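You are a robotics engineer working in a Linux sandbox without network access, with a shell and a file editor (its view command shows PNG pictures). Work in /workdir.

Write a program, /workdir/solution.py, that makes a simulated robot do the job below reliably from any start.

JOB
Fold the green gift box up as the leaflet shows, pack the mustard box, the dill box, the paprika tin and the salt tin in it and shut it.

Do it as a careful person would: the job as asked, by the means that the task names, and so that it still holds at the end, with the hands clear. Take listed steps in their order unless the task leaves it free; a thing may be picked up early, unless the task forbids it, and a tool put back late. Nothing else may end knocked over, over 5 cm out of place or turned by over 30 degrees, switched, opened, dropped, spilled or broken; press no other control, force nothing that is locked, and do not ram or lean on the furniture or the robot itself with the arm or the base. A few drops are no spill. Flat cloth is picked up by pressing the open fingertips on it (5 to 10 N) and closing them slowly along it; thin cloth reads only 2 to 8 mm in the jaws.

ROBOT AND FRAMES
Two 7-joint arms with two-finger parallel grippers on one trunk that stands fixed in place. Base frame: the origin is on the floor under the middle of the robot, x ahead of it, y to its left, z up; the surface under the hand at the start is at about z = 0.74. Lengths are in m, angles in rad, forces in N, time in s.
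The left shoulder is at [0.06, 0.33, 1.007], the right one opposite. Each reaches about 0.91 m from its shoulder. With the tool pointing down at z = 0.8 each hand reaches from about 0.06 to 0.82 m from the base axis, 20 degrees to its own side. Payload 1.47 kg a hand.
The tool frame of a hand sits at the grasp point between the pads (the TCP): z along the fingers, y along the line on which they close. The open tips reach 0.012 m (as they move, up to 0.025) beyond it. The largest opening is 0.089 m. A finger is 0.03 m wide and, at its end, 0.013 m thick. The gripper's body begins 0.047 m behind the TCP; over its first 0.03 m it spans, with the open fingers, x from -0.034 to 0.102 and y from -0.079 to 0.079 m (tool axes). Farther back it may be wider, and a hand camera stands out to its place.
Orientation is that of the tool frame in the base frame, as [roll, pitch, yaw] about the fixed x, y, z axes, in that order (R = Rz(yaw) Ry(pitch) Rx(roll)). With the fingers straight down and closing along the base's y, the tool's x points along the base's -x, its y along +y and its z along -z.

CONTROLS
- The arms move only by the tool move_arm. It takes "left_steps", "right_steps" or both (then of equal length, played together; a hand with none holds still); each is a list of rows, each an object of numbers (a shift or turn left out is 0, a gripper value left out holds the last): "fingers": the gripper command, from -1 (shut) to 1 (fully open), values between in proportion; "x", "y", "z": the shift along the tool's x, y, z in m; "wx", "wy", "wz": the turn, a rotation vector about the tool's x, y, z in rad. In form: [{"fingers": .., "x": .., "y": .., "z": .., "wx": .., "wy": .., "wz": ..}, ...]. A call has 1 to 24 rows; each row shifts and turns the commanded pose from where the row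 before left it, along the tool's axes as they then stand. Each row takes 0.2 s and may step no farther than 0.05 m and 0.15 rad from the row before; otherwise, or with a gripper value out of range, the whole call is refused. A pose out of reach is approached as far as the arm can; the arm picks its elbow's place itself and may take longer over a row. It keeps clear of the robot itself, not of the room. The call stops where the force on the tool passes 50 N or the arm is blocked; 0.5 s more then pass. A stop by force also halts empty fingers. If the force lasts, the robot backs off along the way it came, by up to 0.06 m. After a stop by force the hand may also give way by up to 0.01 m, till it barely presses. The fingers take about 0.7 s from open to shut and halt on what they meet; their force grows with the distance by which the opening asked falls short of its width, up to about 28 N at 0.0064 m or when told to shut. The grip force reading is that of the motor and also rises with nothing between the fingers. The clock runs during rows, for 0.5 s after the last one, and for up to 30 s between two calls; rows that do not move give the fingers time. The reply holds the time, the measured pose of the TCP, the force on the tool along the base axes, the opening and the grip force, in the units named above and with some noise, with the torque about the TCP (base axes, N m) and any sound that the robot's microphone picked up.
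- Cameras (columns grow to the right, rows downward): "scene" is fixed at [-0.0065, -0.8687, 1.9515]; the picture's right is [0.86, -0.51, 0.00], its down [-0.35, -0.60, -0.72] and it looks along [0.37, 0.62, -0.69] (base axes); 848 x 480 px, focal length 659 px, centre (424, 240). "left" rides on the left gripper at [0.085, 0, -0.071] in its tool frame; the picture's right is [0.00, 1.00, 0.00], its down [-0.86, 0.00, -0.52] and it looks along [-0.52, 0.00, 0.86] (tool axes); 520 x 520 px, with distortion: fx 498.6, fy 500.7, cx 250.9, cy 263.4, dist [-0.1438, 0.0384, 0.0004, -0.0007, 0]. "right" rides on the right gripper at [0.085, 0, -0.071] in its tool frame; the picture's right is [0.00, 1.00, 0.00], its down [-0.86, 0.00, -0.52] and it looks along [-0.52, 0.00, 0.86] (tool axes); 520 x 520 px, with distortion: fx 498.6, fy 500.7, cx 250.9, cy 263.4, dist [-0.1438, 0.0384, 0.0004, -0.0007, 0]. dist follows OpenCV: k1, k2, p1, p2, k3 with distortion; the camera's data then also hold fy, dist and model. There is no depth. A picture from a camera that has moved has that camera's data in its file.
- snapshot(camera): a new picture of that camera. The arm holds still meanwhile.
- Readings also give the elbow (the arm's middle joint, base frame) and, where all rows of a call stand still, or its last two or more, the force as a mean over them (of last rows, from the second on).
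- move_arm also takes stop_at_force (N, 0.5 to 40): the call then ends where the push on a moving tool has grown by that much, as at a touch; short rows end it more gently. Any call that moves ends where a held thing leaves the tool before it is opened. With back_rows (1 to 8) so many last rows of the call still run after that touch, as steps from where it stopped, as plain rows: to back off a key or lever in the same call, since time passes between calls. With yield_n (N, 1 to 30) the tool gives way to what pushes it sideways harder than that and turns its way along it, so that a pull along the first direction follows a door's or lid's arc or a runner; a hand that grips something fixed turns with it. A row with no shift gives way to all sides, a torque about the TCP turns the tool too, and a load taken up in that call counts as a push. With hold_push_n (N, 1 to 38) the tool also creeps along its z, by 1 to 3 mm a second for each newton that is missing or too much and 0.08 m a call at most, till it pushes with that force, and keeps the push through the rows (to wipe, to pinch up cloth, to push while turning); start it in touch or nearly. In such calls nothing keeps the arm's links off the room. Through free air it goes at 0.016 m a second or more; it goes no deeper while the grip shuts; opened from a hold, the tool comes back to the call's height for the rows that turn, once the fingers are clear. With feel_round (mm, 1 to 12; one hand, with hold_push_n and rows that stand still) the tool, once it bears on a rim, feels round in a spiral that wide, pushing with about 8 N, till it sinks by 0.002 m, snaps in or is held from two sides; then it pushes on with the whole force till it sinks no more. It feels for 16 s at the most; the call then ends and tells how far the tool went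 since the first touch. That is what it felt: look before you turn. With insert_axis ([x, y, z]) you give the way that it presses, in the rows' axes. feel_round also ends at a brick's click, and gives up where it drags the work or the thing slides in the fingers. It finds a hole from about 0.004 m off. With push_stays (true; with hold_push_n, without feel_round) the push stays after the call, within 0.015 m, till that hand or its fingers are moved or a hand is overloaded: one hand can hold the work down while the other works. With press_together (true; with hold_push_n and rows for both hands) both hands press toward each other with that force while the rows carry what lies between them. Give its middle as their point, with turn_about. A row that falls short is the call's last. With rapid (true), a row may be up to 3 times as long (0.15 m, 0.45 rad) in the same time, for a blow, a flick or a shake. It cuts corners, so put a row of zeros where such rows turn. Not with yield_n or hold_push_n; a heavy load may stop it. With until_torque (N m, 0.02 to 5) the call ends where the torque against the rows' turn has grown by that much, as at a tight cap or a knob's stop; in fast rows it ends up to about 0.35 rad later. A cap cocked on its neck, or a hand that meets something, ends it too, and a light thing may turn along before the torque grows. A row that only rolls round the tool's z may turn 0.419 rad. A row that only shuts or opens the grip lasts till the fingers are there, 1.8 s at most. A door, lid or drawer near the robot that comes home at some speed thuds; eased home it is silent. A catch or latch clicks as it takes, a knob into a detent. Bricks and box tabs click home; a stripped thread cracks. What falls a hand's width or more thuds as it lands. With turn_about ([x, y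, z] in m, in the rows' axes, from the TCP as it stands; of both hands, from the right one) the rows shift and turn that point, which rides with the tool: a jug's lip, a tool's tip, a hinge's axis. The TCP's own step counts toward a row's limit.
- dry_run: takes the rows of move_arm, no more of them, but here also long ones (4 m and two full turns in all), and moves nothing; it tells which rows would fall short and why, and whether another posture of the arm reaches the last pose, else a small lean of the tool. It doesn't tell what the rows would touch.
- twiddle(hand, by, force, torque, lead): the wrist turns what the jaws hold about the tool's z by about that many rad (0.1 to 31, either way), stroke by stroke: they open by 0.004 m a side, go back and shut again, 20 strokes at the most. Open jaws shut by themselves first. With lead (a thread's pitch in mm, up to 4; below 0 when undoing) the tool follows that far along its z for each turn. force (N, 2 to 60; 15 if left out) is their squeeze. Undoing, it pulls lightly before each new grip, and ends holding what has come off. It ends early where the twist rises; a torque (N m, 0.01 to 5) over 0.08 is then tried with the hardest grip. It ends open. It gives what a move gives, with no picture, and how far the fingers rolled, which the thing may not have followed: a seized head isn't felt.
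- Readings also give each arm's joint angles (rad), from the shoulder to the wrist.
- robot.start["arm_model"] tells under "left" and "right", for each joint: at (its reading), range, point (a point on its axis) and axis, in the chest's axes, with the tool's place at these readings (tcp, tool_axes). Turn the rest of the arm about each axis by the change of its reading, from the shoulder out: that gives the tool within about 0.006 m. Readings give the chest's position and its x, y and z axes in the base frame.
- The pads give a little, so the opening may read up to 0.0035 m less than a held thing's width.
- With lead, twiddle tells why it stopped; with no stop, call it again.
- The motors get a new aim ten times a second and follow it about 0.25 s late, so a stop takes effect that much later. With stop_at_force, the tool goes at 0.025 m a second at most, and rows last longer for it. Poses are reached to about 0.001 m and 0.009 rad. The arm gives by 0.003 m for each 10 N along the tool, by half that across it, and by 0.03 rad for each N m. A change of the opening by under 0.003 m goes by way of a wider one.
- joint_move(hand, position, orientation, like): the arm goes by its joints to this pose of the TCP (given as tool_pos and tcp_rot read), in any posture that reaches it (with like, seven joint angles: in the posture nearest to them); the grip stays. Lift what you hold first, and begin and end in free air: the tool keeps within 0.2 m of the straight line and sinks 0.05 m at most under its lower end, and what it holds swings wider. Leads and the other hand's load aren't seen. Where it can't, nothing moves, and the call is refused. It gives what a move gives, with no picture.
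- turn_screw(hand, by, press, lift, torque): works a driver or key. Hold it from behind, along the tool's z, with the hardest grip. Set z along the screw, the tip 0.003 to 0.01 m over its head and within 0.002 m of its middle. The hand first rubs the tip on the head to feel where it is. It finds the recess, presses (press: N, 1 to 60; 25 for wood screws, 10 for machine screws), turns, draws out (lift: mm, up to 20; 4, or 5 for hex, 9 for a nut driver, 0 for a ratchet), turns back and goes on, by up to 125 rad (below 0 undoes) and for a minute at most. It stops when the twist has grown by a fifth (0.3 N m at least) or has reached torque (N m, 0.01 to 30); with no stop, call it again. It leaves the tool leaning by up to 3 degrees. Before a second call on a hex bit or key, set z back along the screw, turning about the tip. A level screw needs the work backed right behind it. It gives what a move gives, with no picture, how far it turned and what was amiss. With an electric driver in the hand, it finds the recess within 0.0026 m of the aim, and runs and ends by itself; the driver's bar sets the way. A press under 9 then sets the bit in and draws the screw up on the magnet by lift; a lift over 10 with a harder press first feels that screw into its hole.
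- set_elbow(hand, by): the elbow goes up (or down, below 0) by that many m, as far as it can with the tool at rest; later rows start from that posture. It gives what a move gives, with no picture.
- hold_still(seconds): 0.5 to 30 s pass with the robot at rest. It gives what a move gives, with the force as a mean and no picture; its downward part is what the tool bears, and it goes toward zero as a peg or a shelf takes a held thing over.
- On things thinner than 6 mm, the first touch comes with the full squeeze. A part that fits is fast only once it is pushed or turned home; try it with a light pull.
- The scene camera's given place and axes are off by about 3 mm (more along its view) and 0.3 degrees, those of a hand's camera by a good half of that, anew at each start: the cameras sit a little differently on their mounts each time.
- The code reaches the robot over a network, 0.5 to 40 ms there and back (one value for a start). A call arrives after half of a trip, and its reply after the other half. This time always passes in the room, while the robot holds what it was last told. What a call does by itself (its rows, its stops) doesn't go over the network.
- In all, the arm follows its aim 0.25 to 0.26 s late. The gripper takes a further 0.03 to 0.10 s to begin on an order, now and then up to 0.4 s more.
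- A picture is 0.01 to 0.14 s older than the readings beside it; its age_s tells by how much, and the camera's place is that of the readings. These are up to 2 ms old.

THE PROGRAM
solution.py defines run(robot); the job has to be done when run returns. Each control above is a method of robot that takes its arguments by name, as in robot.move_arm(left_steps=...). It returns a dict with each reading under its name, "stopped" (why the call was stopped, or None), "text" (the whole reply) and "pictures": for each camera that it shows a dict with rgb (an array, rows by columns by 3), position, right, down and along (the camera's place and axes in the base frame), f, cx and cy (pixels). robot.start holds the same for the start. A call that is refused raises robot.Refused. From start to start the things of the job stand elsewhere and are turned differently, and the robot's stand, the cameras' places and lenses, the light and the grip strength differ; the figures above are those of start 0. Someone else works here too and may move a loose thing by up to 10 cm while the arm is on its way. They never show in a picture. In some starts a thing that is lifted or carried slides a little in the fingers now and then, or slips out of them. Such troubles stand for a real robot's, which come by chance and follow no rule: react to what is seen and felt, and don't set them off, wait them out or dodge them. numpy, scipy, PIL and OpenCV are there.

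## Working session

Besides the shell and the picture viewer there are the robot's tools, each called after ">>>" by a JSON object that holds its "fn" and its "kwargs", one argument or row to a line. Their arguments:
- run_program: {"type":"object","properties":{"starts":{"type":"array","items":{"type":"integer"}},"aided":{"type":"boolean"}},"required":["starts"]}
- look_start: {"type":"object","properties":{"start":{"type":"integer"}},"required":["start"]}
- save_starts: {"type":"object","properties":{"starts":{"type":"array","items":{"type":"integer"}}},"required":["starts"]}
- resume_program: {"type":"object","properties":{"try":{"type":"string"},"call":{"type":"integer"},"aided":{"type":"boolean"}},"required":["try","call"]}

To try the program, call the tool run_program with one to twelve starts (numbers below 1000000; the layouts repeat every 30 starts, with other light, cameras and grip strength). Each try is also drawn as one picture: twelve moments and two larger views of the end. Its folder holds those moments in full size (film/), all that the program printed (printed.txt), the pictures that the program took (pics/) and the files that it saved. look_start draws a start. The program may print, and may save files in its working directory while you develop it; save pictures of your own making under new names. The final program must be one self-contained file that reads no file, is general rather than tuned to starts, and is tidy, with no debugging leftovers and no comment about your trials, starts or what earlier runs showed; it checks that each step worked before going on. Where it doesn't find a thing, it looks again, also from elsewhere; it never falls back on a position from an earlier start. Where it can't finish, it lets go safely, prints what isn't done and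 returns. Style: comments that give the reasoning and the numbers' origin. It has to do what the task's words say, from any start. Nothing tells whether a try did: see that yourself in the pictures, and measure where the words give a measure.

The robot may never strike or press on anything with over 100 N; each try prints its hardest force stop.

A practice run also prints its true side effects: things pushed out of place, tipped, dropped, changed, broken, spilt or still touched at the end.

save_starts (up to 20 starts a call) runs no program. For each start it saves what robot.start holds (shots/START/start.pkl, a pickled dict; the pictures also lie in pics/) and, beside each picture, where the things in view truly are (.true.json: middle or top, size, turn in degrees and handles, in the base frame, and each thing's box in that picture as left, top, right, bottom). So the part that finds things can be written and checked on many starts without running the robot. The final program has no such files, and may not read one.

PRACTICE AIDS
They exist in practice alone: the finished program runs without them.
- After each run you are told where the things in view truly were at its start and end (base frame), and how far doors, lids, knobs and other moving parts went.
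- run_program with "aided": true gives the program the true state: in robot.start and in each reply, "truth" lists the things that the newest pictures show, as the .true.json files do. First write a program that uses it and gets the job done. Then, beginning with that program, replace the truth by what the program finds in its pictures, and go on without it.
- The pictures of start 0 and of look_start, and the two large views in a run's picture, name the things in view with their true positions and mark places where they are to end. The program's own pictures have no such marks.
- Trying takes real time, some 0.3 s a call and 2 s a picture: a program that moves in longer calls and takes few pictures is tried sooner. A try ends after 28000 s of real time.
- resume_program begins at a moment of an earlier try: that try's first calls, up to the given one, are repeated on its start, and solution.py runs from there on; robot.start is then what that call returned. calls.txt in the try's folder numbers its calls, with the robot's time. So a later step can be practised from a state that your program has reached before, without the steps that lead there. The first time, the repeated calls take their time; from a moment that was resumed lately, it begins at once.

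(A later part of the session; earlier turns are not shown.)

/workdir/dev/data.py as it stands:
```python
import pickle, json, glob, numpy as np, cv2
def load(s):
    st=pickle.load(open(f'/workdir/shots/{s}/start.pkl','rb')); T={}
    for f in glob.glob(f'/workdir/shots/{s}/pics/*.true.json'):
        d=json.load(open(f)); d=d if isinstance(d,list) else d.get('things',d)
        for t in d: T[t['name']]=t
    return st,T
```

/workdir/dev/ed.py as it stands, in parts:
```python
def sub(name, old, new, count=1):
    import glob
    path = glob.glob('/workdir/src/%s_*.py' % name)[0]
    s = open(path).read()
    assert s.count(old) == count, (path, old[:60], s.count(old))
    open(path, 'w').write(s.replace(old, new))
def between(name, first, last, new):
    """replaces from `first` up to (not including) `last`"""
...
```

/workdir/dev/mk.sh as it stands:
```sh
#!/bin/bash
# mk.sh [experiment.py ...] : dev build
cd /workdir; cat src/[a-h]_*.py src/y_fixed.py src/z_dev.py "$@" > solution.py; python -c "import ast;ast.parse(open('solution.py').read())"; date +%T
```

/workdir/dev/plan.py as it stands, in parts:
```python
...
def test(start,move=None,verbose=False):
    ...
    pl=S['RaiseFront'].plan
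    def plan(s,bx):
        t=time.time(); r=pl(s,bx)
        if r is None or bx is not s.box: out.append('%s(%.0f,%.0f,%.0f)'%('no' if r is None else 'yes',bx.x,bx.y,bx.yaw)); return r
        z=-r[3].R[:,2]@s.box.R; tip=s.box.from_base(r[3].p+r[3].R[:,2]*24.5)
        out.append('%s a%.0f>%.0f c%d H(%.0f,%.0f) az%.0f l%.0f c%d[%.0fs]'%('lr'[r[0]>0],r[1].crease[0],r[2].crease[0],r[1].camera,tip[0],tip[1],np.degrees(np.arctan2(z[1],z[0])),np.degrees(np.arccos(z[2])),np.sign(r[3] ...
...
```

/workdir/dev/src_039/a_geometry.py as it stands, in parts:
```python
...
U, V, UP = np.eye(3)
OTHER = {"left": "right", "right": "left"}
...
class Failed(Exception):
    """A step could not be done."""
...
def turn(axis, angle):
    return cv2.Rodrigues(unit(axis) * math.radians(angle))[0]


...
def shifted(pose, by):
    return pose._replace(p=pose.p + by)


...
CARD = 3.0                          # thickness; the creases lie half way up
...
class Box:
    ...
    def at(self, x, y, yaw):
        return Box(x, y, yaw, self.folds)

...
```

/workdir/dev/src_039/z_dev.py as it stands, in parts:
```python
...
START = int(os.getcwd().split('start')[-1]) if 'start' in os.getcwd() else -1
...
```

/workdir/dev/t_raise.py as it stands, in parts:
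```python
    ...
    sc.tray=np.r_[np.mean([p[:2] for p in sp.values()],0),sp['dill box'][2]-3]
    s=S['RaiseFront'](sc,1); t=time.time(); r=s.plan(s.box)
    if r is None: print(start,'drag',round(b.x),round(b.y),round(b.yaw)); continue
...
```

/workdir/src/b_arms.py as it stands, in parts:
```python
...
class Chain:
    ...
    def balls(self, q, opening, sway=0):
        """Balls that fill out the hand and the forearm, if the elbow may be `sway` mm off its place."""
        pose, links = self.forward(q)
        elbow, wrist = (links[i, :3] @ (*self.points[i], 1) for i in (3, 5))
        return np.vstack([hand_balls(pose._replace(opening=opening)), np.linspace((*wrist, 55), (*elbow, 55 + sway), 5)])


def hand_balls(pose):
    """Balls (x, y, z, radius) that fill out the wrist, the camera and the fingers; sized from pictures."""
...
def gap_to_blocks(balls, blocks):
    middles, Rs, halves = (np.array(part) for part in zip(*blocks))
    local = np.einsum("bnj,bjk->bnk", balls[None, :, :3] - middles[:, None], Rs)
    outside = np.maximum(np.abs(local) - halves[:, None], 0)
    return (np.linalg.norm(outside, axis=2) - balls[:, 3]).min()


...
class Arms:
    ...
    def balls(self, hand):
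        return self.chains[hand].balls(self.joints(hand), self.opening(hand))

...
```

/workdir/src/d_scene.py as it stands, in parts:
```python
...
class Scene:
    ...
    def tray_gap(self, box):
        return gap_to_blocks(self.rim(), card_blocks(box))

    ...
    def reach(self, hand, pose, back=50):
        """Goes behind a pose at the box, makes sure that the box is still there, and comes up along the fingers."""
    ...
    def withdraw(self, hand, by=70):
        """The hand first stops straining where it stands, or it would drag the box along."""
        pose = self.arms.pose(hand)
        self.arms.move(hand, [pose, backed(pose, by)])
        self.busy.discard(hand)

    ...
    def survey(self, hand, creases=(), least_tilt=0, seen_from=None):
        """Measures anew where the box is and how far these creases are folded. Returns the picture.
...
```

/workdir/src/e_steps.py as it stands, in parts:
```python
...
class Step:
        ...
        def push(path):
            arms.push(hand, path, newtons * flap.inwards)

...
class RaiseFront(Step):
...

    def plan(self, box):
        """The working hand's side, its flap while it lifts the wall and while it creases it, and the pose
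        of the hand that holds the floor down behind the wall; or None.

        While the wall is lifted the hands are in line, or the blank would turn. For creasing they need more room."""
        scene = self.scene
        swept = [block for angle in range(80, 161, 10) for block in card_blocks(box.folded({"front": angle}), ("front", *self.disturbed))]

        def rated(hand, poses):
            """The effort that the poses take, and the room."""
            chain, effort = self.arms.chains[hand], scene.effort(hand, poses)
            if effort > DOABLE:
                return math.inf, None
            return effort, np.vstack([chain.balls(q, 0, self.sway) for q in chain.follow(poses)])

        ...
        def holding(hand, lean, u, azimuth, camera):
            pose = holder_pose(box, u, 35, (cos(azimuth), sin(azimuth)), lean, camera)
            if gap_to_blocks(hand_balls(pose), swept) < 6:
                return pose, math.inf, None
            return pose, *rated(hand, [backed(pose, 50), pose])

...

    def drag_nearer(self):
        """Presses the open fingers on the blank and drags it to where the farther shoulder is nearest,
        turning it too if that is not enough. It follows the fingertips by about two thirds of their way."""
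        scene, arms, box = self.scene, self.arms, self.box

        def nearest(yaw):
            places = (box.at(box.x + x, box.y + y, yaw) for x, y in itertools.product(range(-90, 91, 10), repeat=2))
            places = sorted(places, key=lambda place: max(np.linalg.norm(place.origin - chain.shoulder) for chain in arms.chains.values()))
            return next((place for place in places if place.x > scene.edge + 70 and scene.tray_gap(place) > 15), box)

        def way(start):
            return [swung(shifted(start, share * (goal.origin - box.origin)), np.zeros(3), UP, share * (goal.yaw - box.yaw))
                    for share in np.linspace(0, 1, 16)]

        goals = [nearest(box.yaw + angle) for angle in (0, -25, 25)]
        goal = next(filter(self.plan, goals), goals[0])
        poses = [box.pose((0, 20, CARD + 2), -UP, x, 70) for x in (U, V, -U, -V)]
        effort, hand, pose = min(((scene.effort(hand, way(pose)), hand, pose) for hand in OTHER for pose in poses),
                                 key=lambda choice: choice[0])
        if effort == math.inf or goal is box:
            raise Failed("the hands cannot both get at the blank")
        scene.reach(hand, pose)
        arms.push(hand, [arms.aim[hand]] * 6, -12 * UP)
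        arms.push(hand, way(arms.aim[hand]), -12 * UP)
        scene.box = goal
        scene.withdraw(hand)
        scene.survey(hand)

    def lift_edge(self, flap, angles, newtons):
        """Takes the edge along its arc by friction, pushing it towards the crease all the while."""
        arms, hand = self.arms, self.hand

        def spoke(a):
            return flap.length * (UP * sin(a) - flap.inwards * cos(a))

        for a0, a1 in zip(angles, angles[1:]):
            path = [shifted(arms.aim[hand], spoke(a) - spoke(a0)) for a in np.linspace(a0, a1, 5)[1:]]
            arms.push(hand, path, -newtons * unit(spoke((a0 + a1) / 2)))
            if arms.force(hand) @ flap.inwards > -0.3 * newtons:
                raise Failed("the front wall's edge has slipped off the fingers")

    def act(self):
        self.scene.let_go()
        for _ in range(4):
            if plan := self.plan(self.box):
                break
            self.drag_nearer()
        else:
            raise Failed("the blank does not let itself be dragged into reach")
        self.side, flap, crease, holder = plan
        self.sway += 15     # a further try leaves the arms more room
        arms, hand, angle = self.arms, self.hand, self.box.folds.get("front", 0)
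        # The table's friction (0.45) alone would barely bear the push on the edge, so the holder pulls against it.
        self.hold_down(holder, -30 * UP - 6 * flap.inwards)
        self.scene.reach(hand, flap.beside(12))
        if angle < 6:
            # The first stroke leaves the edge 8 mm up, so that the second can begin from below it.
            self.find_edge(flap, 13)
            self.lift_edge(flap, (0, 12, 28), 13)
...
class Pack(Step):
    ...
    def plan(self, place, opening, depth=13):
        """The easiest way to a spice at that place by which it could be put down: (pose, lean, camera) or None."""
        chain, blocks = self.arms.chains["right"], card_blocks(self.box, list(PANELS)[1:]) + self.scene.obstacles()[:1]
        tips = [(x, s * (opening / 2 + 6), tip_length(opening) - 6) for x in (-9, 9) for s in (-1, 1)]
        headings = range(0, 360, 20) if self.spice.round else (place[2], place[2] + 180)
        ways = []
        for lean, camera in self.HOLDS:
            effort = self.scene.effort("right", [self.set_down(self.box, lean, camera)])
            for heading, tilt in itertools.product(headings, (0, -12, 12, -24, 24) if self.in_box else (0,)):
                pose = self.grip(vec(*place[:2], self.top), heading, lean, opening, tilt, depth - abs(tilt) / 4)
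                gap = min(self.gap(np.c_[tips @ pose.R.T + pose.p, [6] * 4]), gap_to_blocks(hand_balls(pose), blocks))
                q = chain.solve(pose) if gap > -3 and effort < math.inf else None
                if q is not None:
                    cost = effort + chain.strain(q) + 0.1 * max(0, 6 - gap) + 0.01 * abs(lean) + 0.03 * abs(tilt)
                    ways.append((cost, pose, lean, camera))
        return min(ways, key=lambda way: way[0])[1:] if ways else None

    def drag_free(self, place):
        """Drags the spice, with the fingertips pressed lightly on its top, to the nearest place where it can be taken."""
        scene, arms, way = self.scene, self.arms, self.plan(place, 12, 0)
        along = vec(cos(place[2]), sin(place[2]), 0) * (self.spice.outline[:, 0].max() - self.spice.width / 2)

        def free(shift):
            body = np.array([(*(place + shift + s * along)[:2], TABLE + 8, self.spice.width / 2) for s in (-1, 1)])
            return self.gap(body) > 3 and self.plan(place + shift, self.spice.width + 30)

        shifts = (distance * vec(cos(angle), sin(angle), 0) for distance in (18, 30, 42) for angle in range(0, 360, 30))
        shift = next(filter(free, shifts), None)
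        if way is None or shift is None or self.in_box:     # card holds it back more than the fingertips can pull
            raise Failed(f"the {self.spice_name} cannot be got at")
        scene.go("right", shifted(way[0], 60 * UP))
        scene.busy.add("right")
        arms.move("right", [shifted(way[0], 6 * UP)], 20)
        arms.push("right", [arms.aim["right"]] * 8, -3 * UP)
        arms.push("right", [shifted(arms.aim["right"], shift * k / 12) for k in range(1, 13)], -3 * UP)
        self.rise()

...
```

>>> {"fn": "run_program", "kwargs": {
  "starts": [25],
  "aided": true
}}

```text
start 25: the program crashed; ended at 68 s after 37 calls; force stops 3, the hardest at 50 N; side effects: gift box is still touched; gift box back is still touched; picture: runs/041_start25/film.png
truly, at the start (base frame, m): green gift box middle [0.598, 0.339, 0.741], turned -68.0 degrees; mustard box middle [0.612, -0.032, 0.753], turned -9.0 degrees; green gift box inside top [0.601, 0.341, 0.743], turned -68.0 degrees; dill box middle [0.713, -0.132, 0.753], turned -9.0 degrees; paprika tin middle [0.729, -0.057, 0.753], turned -18.0 degrees; salt tin middle [0.596, -0.107, 0.753], turned -18.0 degrees; seasoning tray middle [0.662, -0.082, 0.746], turned -12.0 degrees; green gift box front wall middle [0.518, 0.306, 0.741], turned to 0.0 degrees (shut 90.0, open 0.0); green gift box left front ear middle [0.473, 0.417, 0.741], turned to -0.0 degrees (shut 90.0, open 0.0); green gift box right front ear middle [0.564, 0.196, 0.741], turned to -0.0 degrees (shut 90.0, open 0.0); green gift box left outer wall middle [0.549, 0.458, 0.741], turned to -0.0 degrees (shut 90.0, open 0.0); green gift box left wall top middle [0.536, 0.49, 0.741], turned to 0.0 degrees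 (shut 90.0, open 0.0); green gift box right outer wall middle [0.647, 0.22, 0.741], turned to -0.0 degrees (shut 90.0, open 0.0); green gift box left inner wall middle [0.523, 0.521, 0.741], turned to 0.0 degrees (shut 90.0, open 0.0); green gift box right wall top middle [0.66, 0.188, 0.741], turned to 0.0 degrees (shut 90.0, open 0.0)
truly, at the end (base frame, m): green gift box middle [0.601, 0.336, 0.741], turned -68.0 degrees; mustard box middle [0.612, -0.032, 0.753], turned -9.0 degrees; green gift box inside top [0.605, 0.338, 0.743], turned -68.0 degrees; dill box middle [0.713, -0.132, 0.753], turned -9.0 degrees; paprika tin middle [0.729, -0.057, 0.753], turned -18.0 degrees; salt tin middle [0.596, -0.107, 0.753], turned -18.0 degrees; green gift box back wall middle [0.683, 0.369, 0.741], turned to 0.0 degrees (shut 90.0, open 0.0); green gift box front wall middle [0.521, 0.304, 0.742], turned to 0.4 degrees (shut 90.0, open 0.0); green gift box left outer wall middle [0.554, 0.456, 0.742], turned to 0.6 degrees (shut 90.0, open 0.0); green gift box left back ear middle [0.637, 0.479, 0.742], turned to 0.1 degrees (shut 90.0, open 0.0); green gift box right outer wall middle [0.649, 0.216, 0.742], turned to 0.5 degrees (shut 90.0, open 0.0); green gift box right back ear middle [0.725, 0.257, 0.742], turned to 0.4 degrees (shut 90.0, open 0.0); green gift box lid middle [0.762, 0.4, 0.742], turned to 0.0 degrees (shut 90.0, open 0.0); green gift box left wall top middle [0.541, 0.488, 0.742], turned to -0.2 degrees (shut 90.0, open 0.0); green gift box left front ear middle [0.478, 0.416, 0.742], turned to 0.4 degrees (shut 90.0, open 0.0); green gift box right front ear middle [0.566, 0.193, 0.742], turned to 0.4 degrees (shut 90.0, open 0.0)
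truly, parts that move: green gift box front wall turns from 90 (shut) to 0 (open) degrees: 0 at the start, 0 to 0.4 on the way, 0.4 at the end; green gift box left front ear turns from 90 (shut) to 0 (open) degrees: -0 at the start, -0 to 0.4 on the way, 0.4 at the end; green gift box right front ear turns from 90 (shut) to 0 (open) degrees: -0 at the start, -0 to 0.4 on the way, 0.4 at the end; green gift box left outer wall turns from 90 (shut) to 0 (open) degrees: -0 at the start, -0 to 0.6 on the way, 0.6 at the end; green gift box left wall top turns from 90 (shut) to 0 (open) degrees: 0 at the start, -0.2 to 0 on the way, -0.2 at the end; green gift box right outer wall turns from 90 (shut) to 0 (open) degrees: -0 at the start, -0 to 0.5 on the way, 0.5 at the end; green gift box left inner wall turns from 90 (shut) to 0 (open) degrees: 0 at the start, 0 to 0 on the way, 0 at the end; green gift box right wall top turns from 90 (shut) to 0 (open) degrees: 0 at the start, 0 to 0 on the way, -0 at the end
Traceback (most recent call last):
  File "solution.py", line 2038, in run
    try: (experiment if 'experiment' in globals() else _run)(spy)
         ~~~~~~~~~~~~~~~~~~~~~~~~~~~~~~~~~~~~~~~~~~~~~~~~~~~^^^^^
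  File "solution.py", line 2064, in experiment
    else: arms.move(hand, way)
          ~~~~~~~~~^^^^^^^^^^^
  File "solution.py", line 400, in move
    raise Failed(f"the {hand} hand was {stopped}")
<run_path>.Failed: the left hand was stopped in row 5 (left hand): the force on the tool passed its limit at 50 N (the readings are from after the stop); the commanded pose is now the measured one
```

```bash
cd /workdir; grep "DRAG\|FAIL\|STOP" runs/041_start25/log.txt | cut -c1-150; tail -3 runs/041_start25/printed.txt
```

```text
   STOP stopped in row 7 (left hand): the held thing left the tool; the commanded pose is now the measured o
DRAG 12 70 16 0 push hand -5,-9,1 box -3,-5,-1 F 1,0,3
   STOP stopped in row 7 (left hand): the force on the tool passed its limit at 50 N (the readings are from 
DRAG 25 89 16 0 push hand 3,7,0 box 1,1,0 F -1,1,4
   STOP stopped in row 5 (left hand): the force on the tool passed its limit at 50 N (the readings are from 
DRAG 25 89 5 0 push hand -9,-17,1 box -6,-10,-3 F 0,-1,2
   STOP stopped in row 5 (left hand): the force on the tool passed its limit at 50 N (the readings are from 
FAILED the left hand was stopped in row 5 (left hand): the force on the tool passed its limit at 50 N (the readings are from after the stop); the comm
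  File "solution.py", line 400, in move
    raise Failed(f"the {hand} hand was {stopped}")
<run_path>.Failed: the left hand was stopped in row 5 (left hand): the force on the tool passed its limit at 50 N (the readings are from after the stop); the commanded pose is now the measured one
```

```bash
cd /workdir/dev; python - <<'EOF'
from ed import *
sub('e','''    def plan(self, box):
        """The working hand's side''','''    def plan(self, room, sway):
        """The working hand's side''',1)
sub('e','''        While the wall is lifted the hands are in line, or the blank would turn. For creasing they need more room."""
        scene = self.scene
''','''        While the wall is lifted the hands are in line, or the blank would turn. Wall and ears swing
        past the holder with `room` mm to spare."""
        box, scene = self.box, self.scene
''',1)
sub('e','''chain.balls(q, 0, self.sway)''','''chain.balls(q, 0, sway)''',1)
sub('e','''gap_to_blocks(hand_balls(pose), swept) < 6''','''gap_to_blocks(hand_balls(pose), swept) < room''',1)
between('e','''    def drag_nearer(self):''','''    def lift_edge(self''','''    def drag_nearer(self):
        """Presses the open fingers on the blank and drags it towards where the farther shoulder is nearest.
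        It follows the fingertips by about half of their way."""
        scene, arms, box = self.scene, self.arms, self.box
        places = (box.at(box.x + x, box.y + y, box.yaw) for x, y in itertools.product(range(-90, 91, 10), repeat=2))
        places = sorted(places, key=lambda place: max(np.linalg.norm(place.origin - chain.shoulder) for chain in arms.chains.values()))
        goal = next((place for place in places if place.x > scene.edge + 70 and scene.tray_gap(place) > 15), box)
        way = goal.origin - box.origin
        poses = [box.pose((0, 20, CARD + 2), -UP, x, 70) for x in (U, V, -U, -V)]
        effort, hand, pose = min(((scene.effort(hand, [pose, shifted(pose, way)]), hand, pose) for hand in OTHER for pose in poses),
                                 key=lambda choice: choice[0])
        if effort < math.inf and way.any():
            scene.reach(hand, pose)
            arms.push(hand, [arms.aim[hand]] * 6, -12 * UP)
            arms.push(hand, [shifted(arms.aim[hand], way * k / 12) for k in range(1, 13)], -12 * UP)
            scene.box = goal
            scene.withdraw(hand)
            scene.survey(hand)

    def planned(self):
        """Drags the blank till there is a plan. Each drag that was in vain lets the margins shrink;
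        an ear that brushes the holder only bends and turns the blank a little."""
        margins = [(6, self.sway), (6, 70), (1, 65), (-3, 60)]
        for drags in range(5):
            for room, sway in dict.fromkeys(margins[:drags + 2]):
                if plan := self.plan(room, sway):
                    return plan
            self.drag_nearer()
        raise Failed("the hands cannot both get at the blank")

''')
between('e','''        for _ in range(4):
            if plan := self.plan(self.box):''','''        self.sway += 15''','''        self.side, flap, crease, holder = self.planned()
''')
sub('e','''        headings = range(0, 360, 20) if self.spice.round else (place[2], place[2] + 180)
''','''        headings = place[2] + np.arange(0, 360, 18 if self.spice.round or depth == 0 else 180)
''',1)
sub('e','''for distance in (18, 30, 42) for angle''','''for distance in (18, 30, 42, 60, 80) for angle''',1)
EOF
cd /workdir; sed -n '/^class RaiseFront/,/^class LiftBack/p' src/e_steps.py | sed -n '/def planned/,/def lift_edge/p;/def act/,/self.scene.reach/p'; cat dev/x_sab2.py; python - <<'EOF'
p='/workdir/dev/plan.py'; t=open(p).read()
t=t.replace("    def plan(s,bx):\n        t=time.time(); r=pl(s,bx)\n        if r is None or bx is not s.box: out.append('%s(%.0f,%.0f,%.0f)'%('no' if r is None else 'yes',bx.x,bx.y,bx.yaw)); return r\n","    def plan(s,*a):\n        t=time.time(); r=pl(s,*a); bx=s.box\n        if r is None: out.append('no(%.0f,%.0f,%.0f)%s'%(bx.x,bx.y,bx.yaw,a)); return r\n")
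open(p,'w').write(t)
EOF
sed -i 's/r=s.plan(s.box)/r=s.plan(6,70)/' dev/t_raise.py; dev/pl.sh 25 6
```

```text
    def planned(self):
        """Drags the blank till there is a plan. Each drag that was in vain lets the margins shrink;
        an ear that brushes the holder only bends and turns the blank a little."""
        margins = [(6, self.sway), (6, 70), (1, 65), (-3, 60)]
        for drags in range(5):
            for room, sway in dict.fromkeys(margins[:drags + 2]):
                if plan := self.plan(room, sway):
                    return plan
            self.drag_nearer()
        raise Failed("the hands cannot both get at the blank")

    def lift_edge(self, flap, angles, newtons):
    def act(self):
        self.scene.let_go()
        self.side, flap, crease, holder = self.planned()
        self.sway += 15     # a further try leaves the arms more room
        arms, hand, angle = self.arms, self.hand, self.box.folds.get("front", 0)
        # The table's friction (0.45) alone would barely bear the push on the edge, so the holder pulls against it.
        self.hold_down(holder, -30 * UP - 6 * flap.inwards)
        self.scene.reach(hand, flap.beside(12))

_put, _plan, _take, _pdone = Pack.put_down, Pack.plan, Pack.take, Pack.done
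SPOIL = {20: {'dill box': ('fall', 19, 0, 0, 25), 'paprika tin': ('shift', 0, -28, 0)},
         1: {n: ('fall', 0, 0, 0, 0) for n in SPICES}, 3: {'mustard box': ('shift', -5, -6, 25), 'dill box': ('drop', 0), 'salt tin': ('fall', 30, 0, 0, 0)},
         16: {'mustard box': ('fall', 55, 0, 0, 0), 'paprika tin': ('fall', 25, 0, 0, 0), 'salt tin': ('fall', 70, 0, 0, 0)}}.get(START, {})
def put_(s, pose):
    k = SPOIL.get(s.spice_name)
    if k and k[0] in ('shift', 'fall'):
        del SPOIL[s.spice_name]; log('SABOTAGE', k)
        pose = swung(shifted(pose, s.box.R @ vec(k[1], k[2], 0)), vec(0, 0, tip_length(42)), UP, k[3])
        if k[0] == 'fall':
            s.arms.move('right', [shifted(pose, (k[4] or 97 - s.slot[2]) * UP)], 20, holding=True); s.arms.grip('right', s.spice.width + 5); raise Failed('sabotage')
    _put(s, pose)
def take_(s):
    r = _take(s); k = SPOIL.get(s.spice_name)
    if k and k[0] == 'drop':
        del SPOIL[s.spice_name]; log('SABOTAGE', k)
        p = shifted(s.arms.aim['right'], 75 * UP); s.arms.move('right', [p], 20, holding=True)
        s.arms.grip('right', 60); raise Failed('sabotage')
    return r
def pdone_(s):
    r = _pdone(s); T = s.arms.robot.truth.get(s.spice_name)
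    log('PACKED', s.spice_name, r, s.in_box, I_([*s.box.from_base(1000 * np.array(T['centre'])), wrap(T.get('yaw', 0) - s.box.yaw - 90), T.get('tilt', 0)]) if T else ''); return r
Pack.put_down, Pack.take, Pack.done = put_, take_, pdone_
25 t836 cpu40 no(598,339,-68)(6, 70) no(558,269,-68)(6, 70) no(558,269,-68)(1, 65) no(558,269,-68)(6, 70) no(558,269,-68)(1, 65) l a25>-40 c1 H(64,38) az-15 l40 c1[2s] LiftBa-1@95,160,0[2s] FoldEa-1@95,300,-75[2s] FoldEa+1@75,300,-90[2s] LiftSi+1@95,380,-90[2s] RollSi+1@75,180,-90[4s] m18[0s] d18[0s] p18[1s] s18[1s] BendLi+1@75,160,-97[0s] shut0 
6 t797 cpu23 no(594,296,-31)(6, 70) r a-45>-40 c1 H(-65,29) az150 l40 c1[6s] LiftBa-1@95,140,0[4s] FoldEa-1@95,160,-90[0s] m0[0s] d0[0s] p0[1s] s-12[1s] shut0 
```

```bash
cd /workdir; sed -n '/^STEP pack the dill/,/^STEP pack the pap/p' runs/040_start25/log.txt | cut -c1-150 | head -16; grep -h "STOP.*held thing" -B3 runs/0{36,37,38,39,40}_*/log.txt | grep -B3 -A0 "STOP" | grep -c STOP; for f in runs/0{34,36,37,38,39,40}_*/log.txt; do awk -v f=$f '/^STEP/{st=$2" "$4; t0=0} /move<grip/&&st~/pack/{t0=substr($2,2)} /STOP.*held thing/&&st~/pack/{getline; print f, st, "dt",substr($2,2)-t0, $3, $NF}' $f; done
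```

```text
STEP pack the dill box call 442 cpu141
443 t970 move<travel:1610 r 343,26,78 F 0,0,0 o60 H-0 box 0,0,0,0 
444 snap right picture_<take 
445 t971 move<take:1610 r 352,36,45 F -1,0,0 o60 H0 box 0,0,0,0 d@342,71,13/0
446 t975 touch<take:1610 r 355,43,25 F 0,0,0 o60 H0 box 0,0,0,0 
447 t976 move<take:1610 r 354,41,27 F 0,-1,0 o60 H0 box 0,0,0,0 
448 t976 move<grip:1610 r 355,42,25 F -1,0,3 o33 H-0 box 0,0,0,0 
FAILED the dill box is not in the fingers
449 t977 move<grip:0 r 354,41,27 F 1,0,1 o58 H1 box 0,0,0,0 
450 t979 move<withdraw:0 r 342,14,122 F -1,0,0 o58 H1 box 0,0,0,0 
451 t982 move<travel:0 r 45,9,393 F 0,0,0 o89 H0 box 0,0,0,0 
452 snap right picture_<look_at 
SURVEY 578,198,-75 box -1,1,0,0 l=-50(-38) cpu0.4
PACKED dill box False False 343,74,13,-22,0
453 t988 move<travel:1610 r 562,-361,286 F 0,-1,0 o89 H0 box -1,1,0,0 
454 t990 move<travel:1610 l 31,-15,312 F -1,0,0 o89 H0 box -1,1,0,0 
69
runs/037_start1/log.txt pack paprika dt 7 move<travel:1592 p@218,10,9/0
runs/037_start1/log.txt pack paprika dt 2 move<travel:1592 3,0,0,0
runs/038_start20/log.txt pack salt dt 2 move<travel:1589 s@426,97,13/0
runs/039_start18/log.txt pack salt dt 12 move<act:1602 0,1,-1,0
runs/040_start27/log.txt pack salt dt 3 move<travel:1617 s@318,104,13/0
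runs/040_start8/log.txt pack dill dt 18 move<act:1618 d@123,2,9/0
```

```bash
cd /workdir; python - <<'EOF'
t=open('dev/x_sab2.py').read()
a=t.index('SPOIL = {'); b=t.index('def put_')
t=t[:a]+'''SPOIL = {14: {'mustard box': ('fall', 156, 0, 0, 0), 'paprika tin': ('fall', 92, 0, 0, 0)},
         15: {'dill box': ('fall', 105, 0, 35, 0), 'salt tin': ('fall', 133, 0, 0, 0)},
         17: {'mustard box': ('fall', 168, 0, 60, 0), 'dill box': ('fall', 67, 0, 0, 0)},
         8: {'dill box': ('fall', 92, 0, 0, 0)}}.get(START, {})
'''+t[b:]
open('dev/x_sab2.py','w').write(t)
EOF
dev/mk.sh dev/x_sab2.py; SMOKE=1 OMP_NUM_THREADS=1 python dev/plan.py 19 2>&1 | tail -1 | cut -c1-300
```

```text
21:43:49
19 t790 cpu34 l a45>40 c1 H(65,29) az30 l40 c1[4s] LiftBa-1@95,140,0[7s] FoldEa-1@95,140,-105[6s] FoldEa+1@95,200,-75[4s] m0[0s] d0[0s] p0[1s] s0[1s] BendLi+1@95,140,-90[0s] shut0 
```

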